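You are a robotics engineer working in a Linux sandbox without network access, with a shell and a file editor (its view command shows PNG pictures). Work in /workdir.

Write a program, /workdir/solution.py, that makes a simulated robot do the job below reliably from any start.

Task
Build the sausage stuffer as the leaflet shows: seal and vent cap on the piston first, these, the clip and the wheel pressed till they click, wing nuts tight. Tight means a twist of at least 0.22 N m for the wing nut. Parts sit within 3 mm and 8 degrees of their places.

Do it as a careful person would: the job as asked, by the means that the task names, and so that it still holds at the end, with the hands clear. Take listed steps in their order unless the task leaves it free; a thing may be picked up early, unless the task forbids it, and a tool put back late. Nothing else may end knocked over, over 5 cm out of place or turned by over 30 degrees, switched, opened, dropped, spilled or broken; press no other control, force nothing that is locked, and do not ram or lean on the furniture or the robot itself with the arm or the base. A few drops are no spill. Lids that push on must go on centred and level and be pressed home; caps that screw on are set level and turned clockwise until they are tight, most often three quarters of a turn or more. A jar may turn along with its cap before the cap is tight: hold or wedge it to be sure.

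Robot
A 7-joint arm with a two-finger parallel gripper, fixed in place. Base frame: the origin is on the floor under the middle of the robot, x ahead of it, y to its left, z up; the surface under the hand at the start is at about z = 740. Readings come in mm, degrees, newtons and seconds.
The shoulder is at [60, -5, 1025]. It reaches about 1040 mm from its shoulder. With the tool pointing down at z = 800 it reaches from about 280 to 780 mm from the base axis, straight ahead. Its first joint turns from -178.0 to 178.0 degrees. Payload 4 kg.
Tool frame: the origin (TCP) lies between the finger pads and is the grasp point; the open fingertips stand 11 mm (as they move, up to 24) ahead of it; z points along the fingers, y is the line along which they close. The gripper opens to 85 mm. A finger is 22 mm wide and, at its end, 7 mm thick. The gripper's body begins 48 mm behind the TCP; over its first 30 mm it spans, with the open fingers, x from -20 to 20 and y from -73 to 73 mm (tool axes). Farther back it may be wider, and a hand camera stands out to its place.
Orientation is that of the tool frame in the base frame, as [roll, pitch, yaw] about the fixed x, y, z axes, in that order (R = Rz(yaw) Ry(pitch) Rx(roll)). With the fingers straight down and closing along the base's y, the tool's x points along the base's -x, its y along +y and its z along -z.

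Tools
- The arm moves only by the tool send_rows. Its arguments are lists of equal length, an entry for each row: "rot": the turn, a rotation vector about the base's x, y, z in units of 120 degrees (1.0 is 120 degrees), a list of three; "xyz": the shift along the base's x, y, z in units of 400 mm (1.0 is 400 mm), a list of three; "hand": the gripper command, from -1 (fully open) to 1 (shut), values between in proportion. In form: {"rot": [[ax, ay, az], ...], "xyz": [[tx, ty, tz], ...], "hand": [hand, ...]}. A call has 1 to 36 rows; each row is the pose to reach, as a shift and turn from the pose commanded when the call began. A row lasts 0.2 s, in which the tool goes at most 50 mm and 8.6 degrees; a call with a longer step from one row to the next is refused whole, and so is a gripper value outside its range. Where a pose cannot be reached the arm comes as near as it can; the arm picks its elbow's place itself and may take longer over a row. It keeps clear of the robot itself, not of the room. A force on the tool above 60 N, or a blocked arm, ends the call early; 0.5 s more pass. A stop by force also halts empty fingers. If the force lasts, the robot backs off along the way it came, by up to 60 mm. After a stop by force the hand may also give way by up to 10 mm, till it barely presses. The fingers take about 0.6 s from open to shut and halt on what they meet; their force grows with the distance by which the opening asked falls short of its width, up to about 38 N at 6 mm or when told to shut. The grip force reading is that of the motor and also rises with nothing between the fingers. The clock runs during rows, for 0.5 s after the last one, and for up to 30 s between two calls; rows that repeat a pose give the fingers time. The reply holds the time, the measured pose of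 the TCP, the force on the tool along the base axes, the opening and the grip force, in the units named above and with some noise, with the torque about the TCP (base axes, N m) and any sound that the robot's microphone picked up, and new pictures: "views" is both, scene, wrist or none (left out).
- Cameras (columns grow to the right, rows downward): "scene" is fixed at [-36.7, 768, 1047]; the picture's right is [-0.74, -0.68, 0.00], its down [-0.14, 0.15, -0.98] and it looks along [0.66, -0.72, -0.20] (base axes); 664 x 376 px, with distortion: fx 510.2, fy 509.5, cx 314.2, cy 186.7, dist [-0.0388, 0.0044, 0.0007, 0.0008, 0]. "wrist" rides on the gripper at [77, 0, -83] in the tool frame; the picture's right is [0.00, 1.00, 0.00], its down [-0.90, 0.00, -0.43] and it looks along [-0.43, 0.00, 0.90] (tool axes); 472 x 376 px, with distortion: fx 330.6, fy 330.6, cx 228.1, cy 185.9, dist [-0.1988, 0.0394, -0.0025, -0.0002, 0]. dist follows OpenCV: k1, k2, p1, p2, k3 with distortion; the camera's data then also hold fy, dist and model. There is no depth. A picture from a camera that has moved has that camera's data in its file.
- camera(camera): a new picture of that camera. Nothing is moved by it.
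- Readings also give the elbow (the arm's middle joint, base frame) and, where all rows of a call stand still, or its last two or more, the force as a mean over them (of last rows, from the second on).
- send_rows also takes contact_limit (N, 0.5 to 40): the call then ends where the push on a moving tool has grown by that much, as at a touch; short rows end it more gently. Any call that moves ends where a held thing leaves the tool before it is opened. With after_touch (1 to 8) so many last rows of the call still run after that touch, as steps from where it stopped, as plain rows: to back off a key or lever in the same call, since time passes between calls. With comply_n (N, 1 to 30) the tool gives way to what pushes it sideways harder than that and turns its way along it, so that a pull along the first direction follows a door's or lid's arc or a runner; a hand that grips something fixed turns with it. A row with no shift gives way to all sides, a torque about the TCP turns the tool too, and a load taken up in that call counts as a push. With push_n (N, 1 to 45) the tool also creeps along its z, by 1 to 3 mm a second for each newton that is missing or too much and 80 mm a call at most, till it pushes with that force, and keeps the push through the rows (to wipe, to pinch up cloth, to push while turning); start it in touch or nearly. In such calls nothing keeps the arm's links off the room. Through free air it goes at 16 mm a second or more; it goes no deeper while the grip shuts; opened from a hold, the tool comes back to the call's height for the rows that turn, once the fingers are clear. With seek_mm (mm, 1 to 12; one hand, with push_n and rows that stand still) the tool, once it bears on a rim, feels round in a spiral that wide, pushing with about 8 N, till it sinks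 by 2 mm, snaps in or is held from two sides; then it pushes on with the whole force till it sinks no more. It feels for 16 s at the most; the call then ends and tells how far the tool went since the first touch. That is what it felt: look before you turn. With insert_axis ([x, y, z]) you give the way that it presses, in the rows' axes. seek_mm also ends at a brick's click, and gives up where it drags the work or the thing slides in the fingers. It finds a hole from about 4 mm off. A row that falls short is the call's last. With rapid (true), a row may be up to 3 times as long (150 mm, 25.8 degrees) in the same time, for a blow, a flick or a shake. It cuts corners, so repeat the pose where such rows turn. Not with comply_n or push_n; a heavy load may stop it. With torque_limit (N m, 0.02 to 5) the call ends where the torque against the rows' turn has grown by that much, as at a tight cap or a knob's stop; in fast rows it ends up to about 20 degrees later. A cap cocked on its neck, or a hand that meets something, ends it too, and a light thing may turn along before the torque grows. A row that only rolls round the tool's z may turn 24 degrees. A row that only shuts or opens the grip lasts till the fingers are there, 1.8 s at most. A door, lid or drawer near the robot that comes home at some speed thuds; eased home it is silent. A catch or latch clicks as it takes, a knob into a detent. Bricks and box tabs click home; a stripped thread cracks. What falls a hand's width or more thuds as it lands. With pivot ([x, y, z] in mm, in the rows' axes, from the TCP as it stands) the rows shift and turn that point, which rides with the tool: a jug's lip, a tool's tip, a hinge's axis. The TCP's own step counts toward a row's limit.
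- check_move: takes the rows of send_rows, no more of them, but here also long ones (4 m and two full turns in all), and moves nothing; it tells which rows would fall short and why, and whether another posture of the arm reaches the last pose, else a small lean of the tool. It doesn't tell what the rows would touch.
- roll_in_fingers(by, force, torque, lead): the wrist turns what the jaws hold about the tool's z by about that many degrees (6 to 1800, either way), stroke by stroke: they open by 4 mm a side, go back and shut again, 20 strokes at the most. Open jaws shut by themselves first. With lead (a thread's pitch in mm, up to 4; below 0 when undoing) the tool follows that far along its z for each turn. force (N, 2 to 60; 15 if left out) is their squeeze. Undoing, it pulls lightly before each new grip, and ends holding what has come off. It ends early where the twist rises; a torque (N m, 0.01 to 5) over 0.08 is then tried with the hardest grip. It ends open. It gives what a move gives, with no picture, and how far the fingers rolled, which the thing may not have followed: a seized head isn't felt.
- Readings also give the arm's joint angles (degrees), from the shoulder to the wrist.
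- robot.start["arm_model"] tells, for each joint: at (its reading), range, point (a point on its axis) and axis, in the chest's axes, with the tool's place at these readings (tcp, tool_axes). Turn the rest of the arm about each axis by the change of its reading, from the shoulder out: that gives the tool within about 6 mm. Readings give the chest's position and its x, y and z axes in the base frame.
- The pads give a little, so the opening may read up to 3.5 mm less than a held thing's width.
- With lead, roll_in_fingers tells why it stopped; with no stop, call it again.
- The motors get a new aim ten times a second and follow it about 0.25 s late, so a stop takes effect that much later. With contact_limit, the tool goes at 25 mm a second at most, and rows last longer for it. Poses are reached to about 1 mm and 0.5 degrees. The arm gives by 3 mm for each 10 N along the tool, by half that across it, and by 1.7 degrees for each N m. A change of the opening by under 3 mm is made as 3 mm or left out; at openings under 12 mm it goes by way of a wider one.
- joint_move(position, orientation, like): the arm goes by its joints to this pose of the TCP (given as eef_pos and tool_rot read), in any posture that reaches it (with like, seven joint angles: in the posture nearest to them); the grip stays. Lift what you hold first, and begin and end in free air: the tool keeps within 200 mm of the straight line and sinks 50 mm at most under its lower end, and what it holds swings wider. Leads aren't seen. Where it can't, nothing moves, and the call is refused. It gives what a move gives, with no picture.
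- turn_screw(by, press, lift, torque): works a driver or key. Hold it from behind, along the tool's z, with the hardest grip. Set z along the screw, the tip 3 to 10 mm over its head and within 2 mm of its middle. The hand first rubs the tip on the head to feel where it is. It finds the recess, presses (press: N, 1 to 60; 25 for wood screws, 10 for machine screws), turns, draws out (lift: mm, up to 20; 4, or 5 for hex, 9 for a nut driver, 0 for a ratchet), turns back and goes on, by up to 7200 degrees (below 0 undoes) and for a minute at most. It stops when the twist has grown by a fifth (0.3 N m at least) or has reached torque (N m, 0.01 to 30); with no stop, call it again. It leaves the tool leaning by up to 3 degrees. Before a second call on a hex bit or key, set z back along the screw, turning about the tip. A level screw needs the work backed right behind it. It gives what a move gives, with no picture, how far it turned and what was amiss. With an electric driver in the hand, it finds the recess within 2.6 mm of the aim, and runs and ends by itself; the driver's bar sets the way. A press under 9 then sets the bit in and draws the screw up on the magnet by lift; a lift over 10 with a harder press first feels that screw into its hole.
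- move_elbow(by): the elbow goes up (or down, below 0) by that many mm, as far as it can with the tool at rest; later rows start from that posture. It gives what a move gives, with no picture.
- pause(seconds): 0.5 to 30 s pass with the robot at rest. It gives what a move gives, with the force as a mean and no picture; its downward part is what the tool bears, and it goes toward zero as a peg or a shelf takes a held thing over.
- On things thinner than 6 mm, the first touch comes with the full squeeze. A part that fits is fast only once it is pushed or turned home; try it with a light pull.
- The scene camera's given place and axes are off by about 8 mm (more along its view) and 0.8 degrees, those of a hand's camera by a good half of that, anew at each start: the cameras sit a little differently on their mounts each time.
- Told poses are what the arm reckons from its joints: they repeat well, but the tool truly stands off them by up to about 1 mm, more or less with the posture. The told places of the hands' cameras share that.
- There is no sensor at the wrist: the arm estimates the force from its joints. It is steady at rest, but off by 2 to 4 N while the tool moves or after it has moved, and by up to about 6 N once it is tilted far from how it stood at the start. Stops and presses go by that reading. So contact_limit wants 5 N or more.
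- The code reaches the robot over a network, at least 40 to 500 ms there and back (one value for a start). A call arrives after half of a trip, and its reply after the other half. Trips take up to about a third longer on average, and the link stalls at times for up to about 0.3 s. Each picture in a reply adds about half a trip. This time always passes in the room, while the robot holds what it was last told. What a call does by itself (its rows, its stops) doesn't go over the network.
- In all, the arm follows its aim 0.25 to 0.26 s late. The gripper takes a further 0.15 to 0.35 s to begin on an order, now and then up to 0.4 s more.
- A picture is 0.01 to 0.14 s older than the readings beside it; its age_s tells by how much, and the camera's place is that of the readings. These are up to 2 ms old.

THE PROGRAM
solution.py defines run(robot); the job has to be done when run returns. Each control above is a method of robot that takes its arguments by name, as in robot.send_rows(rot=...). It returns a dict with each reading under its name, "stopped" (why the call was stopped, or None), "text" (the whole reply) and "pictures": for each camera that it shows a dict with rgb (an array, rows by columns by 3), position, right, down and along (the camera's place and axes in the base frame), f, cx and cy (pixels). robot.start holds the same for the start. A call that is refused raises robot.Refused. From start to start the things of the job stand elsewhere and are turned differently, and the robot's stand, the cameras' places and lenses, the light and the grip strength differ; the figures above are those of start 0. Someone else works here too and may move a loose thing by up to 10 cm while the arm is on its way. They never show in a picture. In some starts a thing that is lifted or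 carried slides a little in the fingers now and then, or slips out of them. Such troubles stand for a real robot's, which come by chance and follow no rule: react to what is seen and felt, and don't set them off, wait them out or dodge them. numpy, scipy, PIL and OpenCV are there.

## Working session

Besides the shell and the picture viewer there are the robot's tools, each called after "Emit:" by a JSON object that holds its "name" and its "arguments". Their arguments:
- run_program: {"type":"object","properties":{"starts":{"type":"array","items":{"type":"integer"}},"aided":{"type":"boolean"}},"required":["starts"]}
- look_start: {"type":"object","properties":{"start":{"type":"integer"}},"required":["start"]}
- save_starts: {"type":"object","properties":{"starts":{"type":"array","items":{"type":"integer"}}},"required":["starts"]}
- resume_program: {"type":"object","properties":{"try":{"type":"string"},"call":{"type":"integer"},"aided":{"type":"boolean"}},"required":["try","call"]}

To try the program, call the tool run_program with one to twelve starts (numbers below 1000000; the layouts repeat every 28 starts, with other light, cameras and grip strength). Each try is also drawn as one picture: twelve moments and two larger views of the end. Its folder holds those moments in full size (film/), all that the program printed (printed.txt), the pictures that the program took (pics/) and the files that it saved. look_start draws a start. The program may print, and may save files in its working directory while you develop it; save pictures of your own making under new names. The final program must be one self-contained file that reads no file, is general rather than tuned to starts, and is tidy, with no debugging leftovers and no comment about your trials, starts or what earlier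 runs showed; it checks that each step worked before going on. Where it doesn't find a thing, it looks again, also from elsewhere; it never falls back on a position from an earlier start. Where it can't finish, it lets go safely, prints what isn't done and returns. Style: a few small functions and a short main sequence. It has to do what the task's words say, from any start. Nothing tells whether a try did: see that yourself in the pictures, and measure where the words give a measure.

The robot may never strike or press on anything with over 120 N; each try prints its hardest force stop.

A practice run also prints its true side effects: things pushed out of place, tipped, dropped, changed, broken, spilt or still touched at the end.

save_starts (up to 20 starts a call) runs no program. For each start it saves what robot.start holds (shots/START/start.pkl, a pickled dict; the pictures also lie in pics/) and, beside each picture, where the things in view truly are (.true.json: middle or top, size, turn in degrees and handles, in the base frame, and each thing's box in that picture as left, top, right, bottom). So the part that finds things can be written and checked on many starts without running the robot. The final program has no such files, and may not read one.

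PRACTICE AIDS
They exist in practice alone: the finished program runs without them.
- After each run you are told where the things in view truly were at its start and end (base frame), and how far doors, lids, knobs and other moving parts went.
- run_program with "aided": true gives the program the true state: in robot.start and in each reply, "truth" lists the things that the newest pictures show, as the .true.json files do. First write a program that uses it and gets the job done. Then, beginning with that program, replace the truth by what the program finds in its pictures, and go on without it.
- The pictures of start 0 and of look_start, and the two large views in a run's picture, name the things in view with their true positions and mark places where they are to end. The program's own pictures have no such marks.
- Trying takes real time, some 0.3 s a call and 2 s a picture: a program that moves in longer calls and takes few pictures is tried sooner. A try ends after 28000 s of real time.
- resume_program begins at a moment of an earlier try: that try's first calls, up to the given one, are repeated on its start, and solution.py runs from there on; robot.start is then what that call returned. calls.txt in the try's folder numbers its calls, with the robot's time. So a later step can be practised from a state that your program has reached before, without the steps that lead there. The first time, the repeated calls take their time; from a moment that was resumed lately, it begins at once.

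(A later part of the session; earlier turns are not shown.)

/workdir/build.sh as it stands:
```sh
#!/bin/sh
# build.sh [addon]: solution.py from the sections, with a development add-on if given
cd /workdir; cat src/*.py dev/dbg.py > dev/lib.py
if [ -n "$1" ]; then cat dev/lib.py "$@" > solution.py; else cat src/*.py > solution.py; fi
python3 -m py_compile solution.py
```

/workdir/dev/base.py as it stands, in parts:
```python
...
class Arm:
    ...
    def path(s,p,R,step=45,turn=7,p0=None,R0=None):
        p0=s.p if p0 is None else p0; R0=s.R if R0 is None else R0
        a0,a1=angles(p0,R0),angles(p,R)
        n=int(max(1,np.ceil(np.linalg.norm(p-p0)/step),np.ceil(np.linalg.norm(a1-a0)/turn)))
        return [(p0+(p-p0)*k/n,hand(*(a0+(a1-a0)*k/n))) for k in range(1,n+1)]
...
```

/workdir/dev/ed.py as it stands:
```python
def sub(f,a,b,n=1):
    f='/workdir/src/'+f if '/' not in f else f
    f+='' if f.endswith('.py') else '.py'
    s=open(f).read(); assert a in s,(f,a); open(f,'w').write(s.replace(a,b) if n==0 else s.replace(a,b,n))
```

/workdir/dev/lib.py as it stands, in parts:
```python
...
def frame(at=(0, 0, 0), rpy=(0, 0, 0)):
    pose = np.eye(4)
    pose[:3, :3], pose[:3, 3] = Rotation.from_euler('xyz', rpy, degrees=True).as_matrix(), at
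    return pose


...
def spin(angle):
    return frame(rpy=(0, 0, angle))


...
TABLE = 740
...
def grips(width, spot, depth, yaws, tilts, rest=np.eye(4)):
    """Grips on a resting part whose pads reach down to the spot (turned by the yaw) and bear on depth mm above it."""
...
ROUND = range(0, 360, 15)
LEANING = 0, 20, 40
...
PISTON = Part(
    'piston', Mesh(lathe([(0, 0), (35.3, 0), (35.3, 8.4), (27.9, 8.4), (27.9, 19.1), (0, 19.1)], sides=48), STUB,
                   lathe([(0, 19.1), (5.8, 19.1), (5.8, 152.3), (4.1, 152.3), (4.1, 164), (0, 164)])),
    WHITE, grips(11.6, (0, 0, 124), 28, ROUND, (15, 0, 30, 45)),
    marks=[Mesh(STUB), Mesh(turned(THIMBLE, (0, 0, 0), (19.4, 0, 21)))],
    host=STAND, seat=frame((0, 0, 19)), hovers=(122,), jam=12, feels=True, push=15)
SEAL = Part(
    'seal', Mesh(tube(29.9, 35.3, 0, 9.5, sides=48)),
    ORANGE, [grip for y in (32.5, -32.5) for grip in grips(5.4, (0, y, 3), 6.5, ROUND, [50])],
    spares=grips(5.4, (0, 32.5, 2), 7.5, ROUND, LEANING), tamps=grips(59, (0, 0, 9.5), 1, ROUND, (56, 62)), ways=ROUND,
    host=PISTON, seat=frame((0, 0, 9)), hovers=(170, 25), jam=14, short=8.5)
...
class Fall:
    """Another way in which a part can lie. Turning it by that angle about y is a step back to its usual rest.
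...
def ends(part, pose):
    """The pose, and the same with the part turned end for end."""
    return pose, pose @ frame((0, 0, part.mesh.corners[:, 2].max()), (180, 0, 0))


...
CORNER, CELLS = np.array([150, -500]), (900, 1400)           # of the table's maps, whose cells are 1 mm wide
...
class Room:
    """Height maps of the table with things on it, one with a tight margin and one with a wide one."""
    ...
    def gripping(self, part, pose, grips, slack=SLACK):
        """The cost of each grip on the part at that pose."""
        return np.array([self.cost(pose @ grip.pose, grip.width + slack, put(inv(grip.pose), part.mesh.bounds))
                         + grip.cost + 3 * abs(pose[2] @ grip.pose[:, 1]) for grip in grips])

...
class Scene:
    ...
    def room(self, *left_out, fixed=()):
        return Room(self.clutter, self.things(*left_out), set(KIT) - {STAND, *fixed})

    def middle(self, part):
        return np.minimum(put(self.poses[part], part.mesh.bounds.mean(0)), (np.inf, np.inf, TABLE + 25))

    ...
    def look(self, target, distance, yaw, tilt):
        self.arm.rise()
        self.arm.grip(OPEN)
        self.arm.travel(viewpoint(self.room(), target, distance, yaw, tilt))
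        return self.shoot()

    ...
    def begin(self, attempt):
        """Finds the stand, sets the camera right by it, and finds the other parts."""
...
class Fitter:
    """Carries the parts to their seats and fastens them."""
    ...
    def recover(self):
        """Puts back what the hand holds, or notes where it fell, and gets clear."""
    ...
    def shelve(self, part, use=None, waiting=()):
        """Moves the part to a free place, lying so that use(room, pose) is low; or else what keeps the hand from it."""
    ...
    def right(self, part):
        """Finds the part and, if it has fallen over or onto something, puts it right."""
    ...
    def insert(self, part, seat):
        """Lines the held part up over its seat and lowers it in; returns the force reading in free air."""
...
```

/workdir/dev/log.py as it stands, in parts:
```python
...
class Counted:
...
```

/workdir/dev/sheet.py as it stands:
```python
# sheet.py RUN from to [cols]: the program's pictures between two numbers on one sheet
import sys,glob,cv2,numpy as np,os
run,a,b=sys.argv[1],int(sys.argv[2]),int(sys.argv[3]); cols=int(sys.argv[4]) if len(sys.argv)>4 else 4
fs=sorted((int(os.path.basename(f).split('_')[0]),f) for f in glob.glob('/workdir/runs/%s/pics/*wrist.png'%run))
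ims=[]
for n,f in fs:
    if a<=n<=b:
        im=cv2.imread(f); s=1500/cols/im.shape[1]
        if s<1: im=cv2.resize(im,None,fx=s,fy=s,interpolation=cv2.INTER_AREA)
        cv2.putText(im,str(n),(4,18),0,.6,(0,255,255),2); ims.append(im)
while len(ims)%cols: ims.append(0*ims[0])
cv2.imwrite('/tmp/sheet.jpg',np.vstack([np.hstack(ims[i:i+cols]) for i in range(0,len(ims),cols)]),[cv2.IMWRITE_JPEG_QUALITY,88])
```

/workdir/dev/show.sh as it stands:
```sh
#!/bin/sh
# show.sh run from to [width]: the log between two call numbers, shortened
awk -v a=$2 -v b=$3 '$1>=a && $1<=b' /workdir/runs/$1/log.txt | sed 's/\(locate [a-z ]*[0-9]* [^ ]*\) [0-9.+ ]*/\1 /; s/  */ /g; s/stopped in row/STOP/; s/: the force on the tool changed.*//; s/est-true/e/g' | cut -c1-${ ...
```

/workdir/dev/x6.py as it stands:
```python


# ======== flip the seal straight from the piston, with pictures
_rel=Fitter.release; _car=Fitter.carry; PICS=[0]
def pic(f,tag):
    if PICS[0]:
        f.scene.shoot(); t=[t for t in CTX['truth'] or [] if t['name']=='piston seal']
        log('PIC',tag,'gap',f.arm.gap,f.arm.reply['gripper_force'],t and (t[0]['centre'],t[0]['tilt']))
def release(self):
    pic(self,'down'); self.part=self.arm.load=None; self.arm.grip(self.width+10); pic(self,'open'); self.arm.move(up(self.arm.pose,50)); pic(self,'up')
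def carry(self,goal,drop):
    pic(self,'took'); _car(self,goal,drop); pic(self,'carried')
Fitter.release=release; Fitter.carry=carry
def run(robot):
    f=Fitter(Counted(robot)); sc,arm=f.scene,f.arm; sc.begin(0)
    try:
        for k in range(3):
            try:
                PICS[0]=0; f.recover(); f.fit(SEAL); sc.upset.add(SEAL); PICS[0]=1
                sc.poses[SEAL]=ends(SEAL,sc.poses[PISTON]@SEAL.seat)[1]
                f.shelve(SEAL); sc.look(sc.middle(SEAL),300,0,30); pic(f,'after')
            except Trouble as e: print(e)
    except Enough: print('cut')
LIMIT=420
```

```bash
cd /workdir; for s in 14 3; do echo == $s; dev/show.sh 065_start$s 80 400 200 | grep -E "set_down|TOOK|PIC|TROUBLE|####|thud|flip|clear|STOP|shelve" | head -32; done
```

```text
== 14
 91 195 . [605.6 247.3 783.3 | 179.8 -50.6 5.8] F (-0.4 -0.1 1.8) Tz 0.04 gap 5.6 STOP 12
 95 201 shelve seal
 104 220 TOOK gap 70.0 of 70.6 [618.8 206.8 773.0 | -179.9 44.8 -99.9] (0.1 0.0 0.4 -0.0 -0.2 -0.0)
 104 220 set_down [562.0 94.3 774.1 | 0.0 -75.0 150.0]
 105 220 PIC took gap 70.0 28.9 ([619.0, 211.0, 755.0], 0)
 107 224 . [618.8 207.4 949.2 | -179.8 44.7 -99.9] F (0.3 -0.9 1.1) Tz 0.07 gap 42.4 thud STOP 6: the held thing left the tool; th 
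 110 231 PIC carried gap 42.4 0.2 ([636.0, 213.0, 759.0], 25)
 113 235 PIC down gap 42.4 0.0 ([636.0, 213.0, 759.0], 25)
 115 238 PIC open gap 80.4 0.1 ([636.0, 213.0, 759.0], 25)
 117 240 PIC up gap 80.4 0.0 ([636.0, 213.0, 759.0], 25)
 124 252 PIC after gap 85.2 0.0 ([636.0, 213.0, 759.0], 25)
 170 366 TOOK gap 70.4 of 70.6 [639.9 212.8 768.0 | 153.5 -61.0 7.7] (-0.2 0.0 0.3 0.0 -0.1 -0.0)
 175 375 TROUBLE it hung askew on the piston gap 81.2
 228 490 TOOK gap 70.4 of 70.6 [608.6 209.0 773.4 | -168.1 -67.6 -19.2] (0.2 0.0 0.1 -0.0 0.2 0.0)
 233 499 TROUBLE it hung askew on the piston gap 80.4
== 3
 86 168 TOOK gap 5.6 of 5.4 [385.8 492.1 766.9 | -179.8 -49.7 30.4] (-0.1 0.0 -0.1 -0.0 0.3 -0.0)
 101 188 . [634.3 98.8 783.6 | 179.9 -49.6 29.3] F (-1.3 -1.6 3.5) Tz 0.38 gap 5.6 STOP 12
 104 192 shelve seal
 117 211 TOOK gap 70.0 of 70.6 [652.8 77.7 770.7 | 180.0 -59.9 -16.9] (0.4 -0.0 -0.1 0.0 0.1 -0.0)
 117 211 set_down [642.8 -48.8 774.1 | 0.0 -75.0 135.0]
 118 211 PIC took gap 70.0 32.5 ([659.0, 76.0, 755.0], 0)
 121 213 . [652.5 77.9 948.5 | 180.0 -59.9 -16.9] F (0.1 -0.8 1.2) Tz 0.21 gap 42.4 thud STOP 6: the held thing left the tool; th 
 124 221 PIC carried gap 42.4 0.2 ([674.0, 78.0, 759.0], 25)
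 127 225 PIC down gap 42.4 0.1 ([674.0, 78.0, 759.0], 25)
 129 227 PIC open gap 81.2 0.0 ([674.0, 78.0, 759.0], 25)
 131 228 PIC up gap 81.2 0.1 ([674.0, 78.0, 759.0], 25)
 138 240 PIC after gap 85.2 0.0 ([674.0, 78.0, 759.0], 25)
 258 460 TOOK gap 70.4 of 70.6 [679.2 79.9 765.2 | -174.6 -65.7 13.5] (0.4 0.0 -0.2 0.0 -0.3 -0.0)
 263 467 TROUBLE it hung askew on the piston gap 81.2
 313 562 TOOK gap 70.4 of 70.6 [652.0 74.8 769.7 | -179.9 -60.1 0.2] (0.2 0.0 -0.0 0.0 0.0 -0.0)
 318 568 TROUBLE it hung askew on the piston gap 81.2
```

```bash
cd /workdir; cat > dev/e_.py <<'EOF'
from ed import sub
sub('b_robot', '''        if self.load is not None and not self.soft and (emptied or self.gap < self.opening + 2):''',
'''        if self.load is not None and (emptied or self.gap < self.opening + 2 and not self.soft):''')
EOF
cd dev; python3 e_.py; cd ..; ./build.sh; cat > /tmp/t.py <<'EOF'
import sys; sys.path.insert(0,'/workdir/dev')
from lib import *
import lib
clutter=np.full(CELLS,TABLE,np.float32)
sets={'now':[*SEAL.grips,*SEAL.spares],
 'both':[g for y in (32.5,-32.5) for g in grips(5.4,(0,y,2),7.5,ROUND,(0,20,40))],
 'leans':[g for y in (32.5,-32.5) for g in grips(5.4,(0,y,3),6.5,ROUND,(30,40,60,70))],
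 'high':[g for y in (32.5,-32.5) for g in grips(5.4,(0,y,5),4.5,ROUND,(30,40,50,60))]}
for name,gs in sets.items():
  print(name,len(gs))
  for off in 12,14,16,18:
    row=[]
    for d in range(0,360,45):
      n=[]
      for vent in 0,180,30:
        P=frame((645,75,740),(0,0,d+vent)); room=Room(clutter,{PISTON:(PISTON.mesh,P)},())
        pose=frame((645,75,740),(0,0,d))@frame((off-2,0,14.3),(0,23.5,0))@spin(4)
        n.append(np.isfinite(room.gripping(SEAL,pose,gs)).sum())
      row.append('/'.join(map(str,n)))
    print(' ',off,*row)
EOF
OMP_NUM_THREADS=1 python3 /tmp/t.py
```

```text
now 120
  12 0/0/0 0/0/0 0/0/0 0/0/0 0/0/0 0/0/0 0/0/0 0/0/0
  14 0/0/0 0/0/0 0/0/0 0/0/0 0/0/0 0/0/0 0/0/0 0/0/0
  16 0/0/0 0/0/0 0/0/0 0/0/0 0/0/0 0/0/0 0/0/0 0/0/0
  18 0/0/0 0/0/0 0/0/0 0/0/0 0/0/0 0/0/0 0/0/0 0/0/0
both 144
  12 0/0/0 0/0/0 0/0/0 0/0/0 0/0/0 0/0/0 0/0/0 0/0/0
  14 0/0/0 0/0/0 0/0/0 0/0/0 0/0/0 0/0/0 0/0/0 0/0/0
  16 0/0/0 0/0/0 0/0/0 0/0/0 0/0/0 0/0/0 0/0/0 0/0/0
  18 0/0/0 0/0/0 0/0/0 0/0/0 0/0/0 0/0/0 0/0/0 0/0/0
leans 192
  12 0/0/0 0/0/0 0/0/0 0/0/0 0/0/0 0/0/0 0/0/0 0/0/0
  14 0/0/0 0/0/0 0/0/0 0/0/0 0/0/0 0/0/0 0/0/0 0/0/0
  16 0/0/0 0/0/0 0/0/0 0/0/0 0/0/0 0/0/0 0/0/0 0/0/0
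  18 0/0/0 0/0/0 0/0/0 0/0/0 0/0/0 0/0/0 0/0/0 0/0/0
high 192
  12 0/0/0 0/0/0 0/0/0 5/5/3 2/2/2 4/4/3 4/4/3 0/0/0
  14 0/0/0 0/0/0 1/1/0 5/5/3 3/3/3 5/5/3 4/4/3 0/0/0
  16 0/0/0 0/0/0 2/2/0 5/5/3 4/4/3 5/5/3 4/4/3 0/0/0
  18 0/0/0 0/0/0 2/2/0 9/9/6 8/8/6 7/7/4 5/5/4 0/0/0
```

```bash
cd /workdir; cat > dev/e_.py <<'EOF'
from ed import sub
sub('c_parts', '''    spares=grips(5.4, (0, 32.5, 2), 7.5, ROUND, LEANING), tamps=grips(59, (0, 0, 9.5), 1, ROUND, (56, 62)), ways=ROUND,
''', '''    spares=grips(5.4, (0, 32.5, 2), 7.5, ROUND, LEANING)
    + [replace(grip, cost=2) for y in (32.5, -32.5) for grip in grips(5.4, (0, y, 5), 4.5, ROUND, (30, 45, 60))],
    tamps=grips(59, (0, 0, 9.5), 1, ROUND, (56, 62)), ways=ROUND,
''')
EOF
cd dev; python3 e_.py; cd ..
python3 - <<'EOF'
s=open('/workdir/dev/x6.py').read()
a=s.index('def run(robot)')
s=s[:a]+'''def run(robot):
    f=Fitter(Counted(robot)); sc,arm=f.scene,f.arm; sc.begin(0)
    try:
        for k in range(4):
            try:
                PICS[0]=0; f.recover(); f.right(SEAL); PICS[0]=1
                sc.poses[SEAL]=ends(SEAL,sc.poses[SEAL])[1]
                f.shelve(SEAL); sc.look(sc.middle(SEAL),300,0,30); pic(f,'after')
            except Trouble as e: print(e)
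    except Enough: print('cut')
LIMIT=320
'''
open('/workdir/dev/x6.py','w').write(s)
EOF
./build.sh dev/log.py dev/x6.py; python3 -c "import solution"
```

```text
(no output)
```

Emit:
{"name": "run_program", "arguments": {"starts": [17], "aided": true}}

```text
start 17: the program ran to its end; ended at 320 s after 193 calls; force stops 0; side effects: none; picture: runs/066_start17/film.png
truly, at the start (base frame, mm): stuffer stand middle [606.0, 194.0, 824.0], turned -89.0 degrees; stuffer barrel middle [634.0, 398.0, 797.0], turned -69.0 degrees; stuffing nozzle middle [411.0, 226.0, 751.0], turned -93.0 degrees; stuffer piston middle [650.0, -11.0, 822.0], turned -152.0 degrees; stuffer crosshead middle [437.0, 17.0, 751.0], turned -46.0 degrees; nozzle clip middle [395.0, 462.0, 748.0], turned -100.0 degrees; piston seal middle [483.0, 422.0, 745.0], turned -95.0 degrees; vent cap middle [358.0, 126.0, 746.0], turned -11.0 degrees; wing nut middle [475.0, 95.0, 750.0], turned -108.0 degrees; wing nut middle [391.0, 328.0, 750.0], turned 162.0 degrees; hand wheel middle [700.0, -118.0, 752.0], turned 58.0 degrees
truly, at the end (base frame, mm): stuffer stand middle [606.0, 194.0, 824.0], turned -89.0 degrees; stuffer barrel middle [634.0, 398.0, 797.0], turned -69.0 degrees; stuffing nozzle middle [411.0, 226.0, 751.0], turned -93.0 degrees; stuffer piston middle [650.0, -11.0, 822.0], turned -152.0 degrees; stuffer crosshead middle [437.0, 17.0, 751.0], turned -46.0 degrees; nozzle clip middle [395.0, 462.0, 748.0], turned -100.0 degrees; piston seal middle [455.0, 371.0, 745.0], turned 85.0 degrees; vent cap middle [358.0, 126.0, 746.0], turned -11.0 degrees; wing nut middle [475.0, 95.0, 750.0], turned -108.0 degrees; wing nut middle [391.0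, 328.0, 750.0], turned 162.0 degrees; hand wheel middle [700.0, -118.0, 752.0], turned 58.0 degrees; leaflet middle [853.0, 197.0, 873.0], turned -89.0 degrees
```

```bash
cd /workdir; dev/show.sh 066_start17 50 400 200 | grep -E "set_down|TOOK|PIC|TROUBLE|####|thud|flip|clear|STOP" | head -40; python3 dev/sheet.py 066_start17 60 95 4
```

```text
 64 137 TOOK gap 43.3 of 70.6 [484.9 416.2 765.0 | -179.7 45.0 -73.8] (0.9 0.0 1.1 -0.0 0.0 -0.0)
 64 137 set_down [465.4 380.0 774.1 | 0.0 -75.0 180.0]
 65 137 PIC took gap 43.3 3.3 ([482.0, 423.0, 745.0], 0)
 70 149 PIC carried gap 43.3 3.5 ([471.0, 381.0, 786.0], 105)
 71 152 . [449.6 379.9 776.0 | -179.7 -60.1 -0.2] F (-1.4 0.2 1.8) Tz -0.08 gap 43.3 STOP 9
 73 153 PIC down gap 43.3 3.4 ([470.0, 381.0, 776.0], 105)
 75 154 PIC open gap 81.3 0.0 ([437.0, 381.0, 745.0], 180)
 77 156 PIC up gap 81.3 0.1 ([437.0, 381.0, 745.0], 180)
 84 169 PIC after gap 85.1 0.0 ([437.0, 381.0, 745.0], 180)
 99 190 TOOK gap 43.7 of 70.6 [440.0 374.5 764.7 | 179.7 44.6 -77.4] (-0.1 0.0 1.5 -0.0 -0.4 0.0)
 99 190 set_down [465.4 380.0 774.1 | 0.0 -75.0 180.0]
 100 190 PIC took gap 43.7 4.2 ([438.0, 382.0, 745.0], 179)
 105 199 PIC carried gap 43.7 3.3 ([470.0, 380.0, 787.0], 75)
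 106 202 . [449.7 379.2 775.1 | 179.8 -60.6 0.2] F (-3.3 1.6 0.0) Tz -0.26 gap 44.5 STOP 10
 108 203 PIC down gap 43.7 3.4 ([469.0, 380.0, 775.0], 73)
 110 205 PIC open gap 80.6 0.1 ([438.0, 380.0, 745.0], 0)
 112 206 PIC up gap 80.6 0.0 ([438.0, 380.0, 745.0], 0)
 120 218 PIC after gap 85.1 0.2 ([438.0, 380.0, 745.0], 0)
 135 239 TOOK gap 42.2 of 70.6 [440.6 374.4 764.5 | -179.9 45.0 -74.4] (0.7 0.0 0.5 -0.0 0.0 0.0)
 135 239 set_down [465.4 380.0 774.1 | 0.0 -75.0 180.0]
 136 239 PIC took gap 42.2 4.5 ([438.0, 381.0, 745.0], 1)
 141 248 PIC carried gap 42.2 4.3 ([470.0, 380.0, 785.0], 105)
 142 251 . [450.0 379.9 775.9 | -179.3 -60.2 -0.2] F (-1.9 1.2 1.4) Tz -0.13 gap 42.2 STOP 9
 144 252 PIC down gap 42.2 4.1 ([470.0, 381.0, 776.0], 106)
 146 254 PIC open gap 80.9 0.1 ([518.0, 379.0, 745.0], 0)
 148 255 PIC up gap 80.9 0.1 ([518.0, 379.0, 745.0], 0)
 156 267 PIC after gap 85.1 0.0 ([518.0, 379.0, 745.0], 0)
 171 289 TOOK gap 43.7 of 70.6 [517.0 371.8 762.7 | -179.9 -60.1 75.5] (-0.6 -0.0 0.2 0.0 -0.1 -0.0)
 171 289 set_down [481.6 365.2 774.1 | 0.0 -75.0 165.0]
 172 289 PIC took gap 43.7 3.4 ([518.0, 381.0, 745.0], 0)
 177 298 PIC carried gap 43.7 3.5 ([487.0, 364.0, 786.0], 105)
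 180 301 PIC down gap 44.1 3.6 ([485.0, 365.0, 774.0], 108)
 182 303 PIC open gap 80.6 0.0 ([455.0, 371.0, 745.0], 180)
 184 304 PIC up gap 80.6 0.0 ([455.0, 371.0, 745.0], 180)
 193 320 PIC after gap 85.1 0.1 ([455.0, 371.0, 745.0], 180)
```

View /tmp/sheet.jpg

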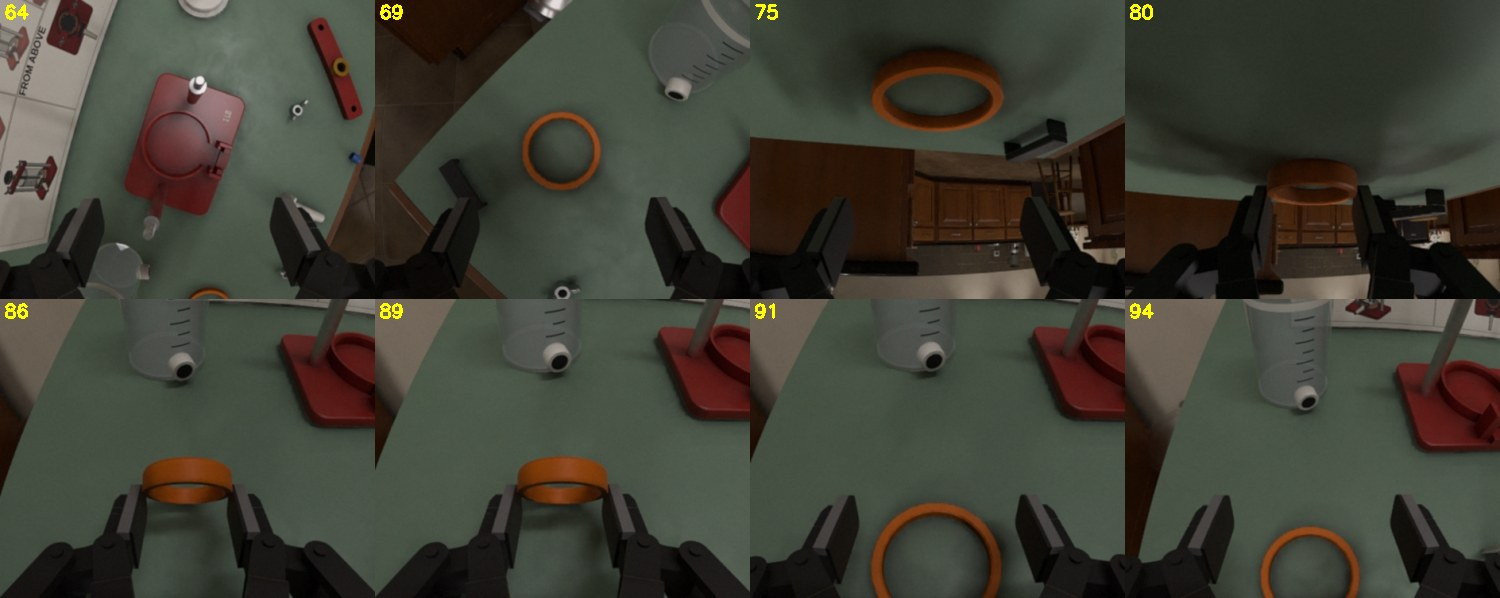

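```bash
cd /workdir; cat > dev/e_.py <<'EOF'
from ed import sub
sub('c_parts', '''FLIP = Fall(SEAL, (0, 180, 0), 105, 70.6, 0, 4.5, 5, twins=ROUND, play=20, soft=True)''',
'''FLIP = Fall(SEAL, (0, 180, 0), 112, 70.6, 0, 2.5, 7, twins=ROUND, leans=([60], [-45]), play=20, soft=True)''')
EOF
cd dev; python3 e_.py; cd ..; sed -i 's/range(4):/range(6):/; s/^LIMIT=320/LIMIT=400/' dev/x6.py
./build.sh dev/log.py dev/x6.py; python3 -c "import solution"
```

```text
(no output)
```

Emit:
{"name": "run_program", "arguments": {"starts": [17,25], "aided": true}}

```text
start 17: the program ran to its end; ended at 521 s after 294 calls; force stops 0; side effects: none; picture: runs/067_start17/film.png
truly, at the start (base frame, mm): stuffer stand middle [606.0, 194.0, 824.0], turned -89.0 degrees; stuffer barrel middle [634.0, 398.0, 797.0], turned -69.0 degrees; stuffing nozzle middle [411.0, 226.0, 751.0], turned -93.0 degrees; stuffer piston middle [650.0, -11.0, 822.0], turned -152.0 degrees; stuffer crosshead middle [437.0, 17.0, 751.0], turned -46.0 degrees; nozzle clip middle [395.0, 462.0, 748.0], turned -100.0 degrees; piston seal middle [483.0, 422.0, 745.0], turned -95.0 degrees; vent cap middle [358.0, 126.0, 746.0], turned -11.0 degrees; wing nut middle [475.0, 95.0, 750.0], turned -108.0 degrees; wing nut middle [391.0, 328.0, 750.0], turned 162.0 degrees; hand wheel middle [700.0, -118.0, 752.0], turned 58.0 degrees
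truly, at the end (base frame, mm): stuffer stand middle [606.0, 194.0, 824.0], turned -89.0 degrees; stuffer barrel middle [634.0, 398.0, 797.0], turned -69.0 degrees; stuffing nozzle middle [411.0, 226.0, 751.0], turned -93.0 degrees; stuffer piston middle [650.0, -11.0, 822.0], turned -152.0 degrees; stuffer crosshead middle [437.0, 17.0, 751.0], turned -46.0 degrees; nozzle clip middle [396.0, 463.0, 748.0], turned -98.0 degrees; piston seal middle [442.0, 381.0, 745.0], turned 129.0 degrees; vent cap middle [358.0, 126.0, 746.0], turned -11.0 degrees; wing nut middle [475.0, 95.0, 750.0], turned -108.0 degrees; wing nut middle [391.0, 328.0, 750.0], turned 162.0 degrees; hand wheel middle [700.0, -118.0, 752.0], turned 58.0 degrees
the seal is not where it was
it slipped out of the fingers

start 25: the program ran to its end; ended at 623 s after 330 calls; force stops 0; side effects: none; picture: runs/067_start25/film.png
truly, at the start (base frame, mm): stuffer stand middle [712.0, 229.0, 824.0], turned -89.0 degrees; stuffer barrel middle [778.0, 442.0, 797.0], turned -58.0 degrees; stuffing nozzle middle [569.0, 324.0, 751.0], turned -97.0 degrees; stuffer piston middle [518.0, 187.0, 822.0], turned -28.0 degrees; stuffer crosshead middle [579.0, 55.0, 751.0], turned 46.0 degrees; nozzle clip middle [496.0, 491.0, 748.0], turned 93.0 degrees; piston seal middle [620.0, 460.0, 745.0], turned 74.0 degrees; vent cap middle [499.0, 362.0, 746.0], turned 167.0 degrees; wing nut middle [671.0, 377.0, 750.0], turned -116.0 degrees; wing nut middle [459.0, 33.0, 750.0], turned 51.0 degrees; hand wheel middle [772.0, -58.0, 752.0], turned 46.0 degrees
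truly, at the end (base frame, mm): stuffer stand middle [712.0, 229.0, 824.0], turned -89.0 degrees; stuffer barrel middle [778.0, 442.0, 797.0], turned -58.0 degrees; stuffing nozzle middle [569.0, 324.0, 751.0], turned -97.0 degrees; stuffer piston middle [518.0, 187.0, 822.0], turned -28.0 degrees; stuffer crosshead middle [579.0, 55.0, 751.0], turned 46.0 degrees; nozzle clip middle [496.0, 491.0, 748.0], turned 93.0 degrees; piston seal middle [554.0, 420.0, 745.0], turned 135.0 degrees; vent cap middle [499.0, 362.0, 746.0], turned 167.0 degrees; wing nut middle [671.0, 377.0, 750.0], turned -116.0 degrees; wing nut middle [459.0, 33.0, 750.0], turned 51.0 degrees; hand wheel middle [772.0, -58.0, 752.0], turned 46.0 degrees
it slipped out of the fingers
```

```bash
cd /workdir; for s in 17 25; do dev/show.sh 067_start$s 50 400 200 | grep -E "TOOK|PIC (down|open)|TROUBLE|####|thud|flip|clear|STOP" | cut -c1-100 | head -40; done
```

```text
 70 139 TOOK gap 43.3 of 70.6 [485.2 415.2 763.0 | -179.5 44.9 -74.3] (0.3 0.0 1.6 -0.0 -0.1 0.0)
 79 156 PIC down gap 44.1 3.6 ([469.0, 380.0, 773.0], 119)
 81 158 PIC open gap 80.9 0.0 ([445.0, 381.0, 745.0], 180)
 99 185 TROUBLE the seal is not where it was gap 85.1
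 113 208 TOOK gap 44.1 of 70.6 [447.2 375.0 762.9 | -179.9 45.2 -76.9] (0.7 0.0 1.1 -0.0 0.2 -0.0)
 122 222 PIC down gap 44.1 3.4 ([469.0, 381.0, 773.0], 65)
 124 224 PIC open gap 80.9 0.1 ([443.0, 381.0, 745.0], 0)
 155 265 TOOK gap 42.6 of 70.6 [446.2 375.8 762.9 | 179.7 45.0 -74.6] (0.8 -0.0 1.0 0.0 0.0 0.0)
 162 278 . [451.8 380.8 770.7 | -179.9 -67.1 -0.1] F (-2.3 0.5 0.6) Tz -0.14 gap 42.6 STOP 10
 164 278 PIC down gap 42.6 4.4 ([473.0, 381.0, 775.0], 114)
 166 280 PIC open gap 81.3 0.1 ([445.0, 381.0, 745.0], 180)
 189 313 TOOK gap 43.7 of 70.6 [448.1 375.1 763.0 | -180.0 45.0 -71.6] (0.7 0.0 1.2 0.0 0.0 0.0)
 196 327 . [450.8 380.2 769.6 | -179.0 -67.3 -0.6] F (-2.5 0.1 1.3) Tz 0.03 gap 43.7 STOP 10: the he
 196 327 TROUBLE it slipped out of the fingers gap 43.7
 198 330 . [450.8 379.8 970.6 | -179.0 -67.2 -0.6] F (-2.0 1.1 -0.5) Tz -0.24 gap 84.7 thud 
 231 402 TOOK gap 7.6 of 5.4 [363.3 454.2 774.9 | -179.7 -15.0 84.1] (0.1 0.0 -0.5 0.0 -0.2 -0.0)
 236 411 . [447.5 356.7 766.9 | -179.6 -0.2 135.0] F (-1.4 -1.0 0.5) Tz 0.17 gap 7.6 STOP 10
 272 488 . [463.7 380.5 763.5 | 180.0 45.0 162.1] F (-1.8 0.5 2.3) Tz -0.12 gap 42.6 STOP 3: the hel
 272 488 TOOK gap 42.6 of 70.6 [463.7 380.5 763.5 | 180.0 45.0 162.1] (0.8 0.0 1.9 -0.0 0.0 0.0)
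 281 503 . [450.5 380.2 770.8 | -179.8 -67.2 0.0] F (-1.8 0.2 1.6) Tz -0.16 gap 42.2 STOP 10
 283 504 PIC down gap 42.2 4.1 ([469.0, 381.0, 775.0], 114)
 285 506 PIC open gap 80.9 0.0 ([442.0, 381.0, 745.0], 180)
 63 131 TOOK gap 44.5 of 70.6 [618.9 459.2 764.0 | 179.9 45.1 -169.8] (2.1 -0.0 1.3 -0.0 0.1 -0.0)
 67 139 . [579.5 434.0 796.8 | 127.0 -38.0 89.0] F (-6.0 3.2 0.6) Tz -0.77 gap 42.8 STOP 27: the hel
 67 139 TROUBLE it slipped out of the fingers gap 42.8
 99 205 . [631.6 460.6 763.6 | -179.9 45.1 -87.8] F (0.8 0.2 1.6) Tz 0.15 gap 42.8 STOP 3: the held 
 99 205 TOOK gap 42.8 of 70.6 [631.6 460.6 763.6 | -179.9 45.1 -87.8] (1.2 0.0 1.6 -0.0 0.1 -0.0)
 106 217 . [564.3 423.3 772.8 | 179.4 -67.0 15.7] F (-5.6 3.5 0.0) Tz -0.62 gap 42.8 STOP 9
 108 218 PIC down gap 42.8 3.8 ([582.0, 428.0, 776.0], 113)
 110 220 PIC open gap 80.8 0.0 ([556.0, 424.0, 745.0], 180)
 151 300 . [553.6 426.1 764.3 | 179.9 45.3 166.5] F (-4.2 2.6 1.9) Tz -0.03 gap 42.4 STOP 1: the hel
 151 300 TOOK gap 42.4 of 70.6 [553.6 426.1 764.3 | 179.9 45.3 166.5] (1.5 0.0 2.3 -0.0 0.3 -0.0)
 158 313 . [563.1 423.2 771.7 | -179.9 -66.9 14.8] F (-6.4 3.2 1.0) Tz -0.50 gap 42.4 STOP 9
 160 314 PIC down gap 42.4 4.1 ([582.0, 427.0, 775.0], 68)
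 162 316 PIC open gap 81.1 0.0 ([555.0, 420.0, 745.0], 0)
 200 392 . [552.7 421.7 763.9 | 179.7 45.1 161.5] F (-5.0 2.1 2.0) Tz -0.23 gap 43.5 STOP 2: the hel
 200 392 TOOK gap 43.5 of 70.6 [552.7 421.7 763.9 | 179.7 45.1 161.5] (1.4 0.0 1.9 0.0 0.1 0.0)
 207 406 . [564.2 423.4 770.5 | -179.5 -67.4 14.2] F (-5.8 3.0 0.4) Tz -0.54 gap 43.1 STOP 10
 209 407 PIC down gap 43.1 3.7 ([582.0, 427.0, 775.0], 113)
 211 409 PIC open gap 81.1 0.0 ([554.0, 421.0, 745.0], 180)
 253 490 TOOK gap 44.5 of 70.6 [551.6 423.4 763.7 | 179.9 45.0 165.5] (1.0 0.0 1.9 0.0 -0.0 -0.0)
 262 504 PIC down gap 44.1 3.6 ([584.0, 429.0, 774.0], 68)
 264 506 PIC open gap 80.8 0.1 ([557.0, 422.0, 745.0], 0)
 307 588 . [554.7 422.7 763.7 | 179.9 45.0 176.9] F (-4.1 3.1 1.0) Tz -0.18 gap 42.8 STOP 3: the hel
 307 588 TOOK gap 42.8 of 70.6 [554.7 422.7 763.7 | 179.9 45.0 176.9] (0.9 0.0 2.0 -0.0 0.0 0.0)
 316 604 . [563.4 423.7 771.4 | -179.8 -67.8 14.9] F (-5.4 4.3 1.2) Tz -0.62 gap 42.8 STOP 10
 318 605 PIC down gap 42.8 3.7 ([582.0, 428.0, 775.0], 112)
 320 607 PIC open gap 80.4 0.1 ([554.0, 420.0, 745.0], 180)
```

```bash
cd /workdir; ls; wc -l src/*.py; cat build.sh
```

```text
__pycache__
build.sh
dev
embed.sh
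log.txt
old
pics
res.sh
runs
shots
solution.py
src
start0
tmp
  148 src/a_geometry.py
  207 src/b_robot.py
  207 src/c_parts.py
  211 src/d_vision.py
   66 src/e_search.py
  127 src/f_plan.py
  221 src/g_scene.py
  313 src/h_fitter.py
   26 src/i_main.py
 1526 total
#!/bin/sh
# build.sh [addon]: solution.py from the sections, with a development add-on if given
cd /workdir; cat src/*.py dev/dbg.py > dev/lib.py
if [ -n "$1" ]; then cat dev/lib.py "$@" > solution.py; else cat src/*.py > solution.py; fi
python3 -m py_compile solution.py
```

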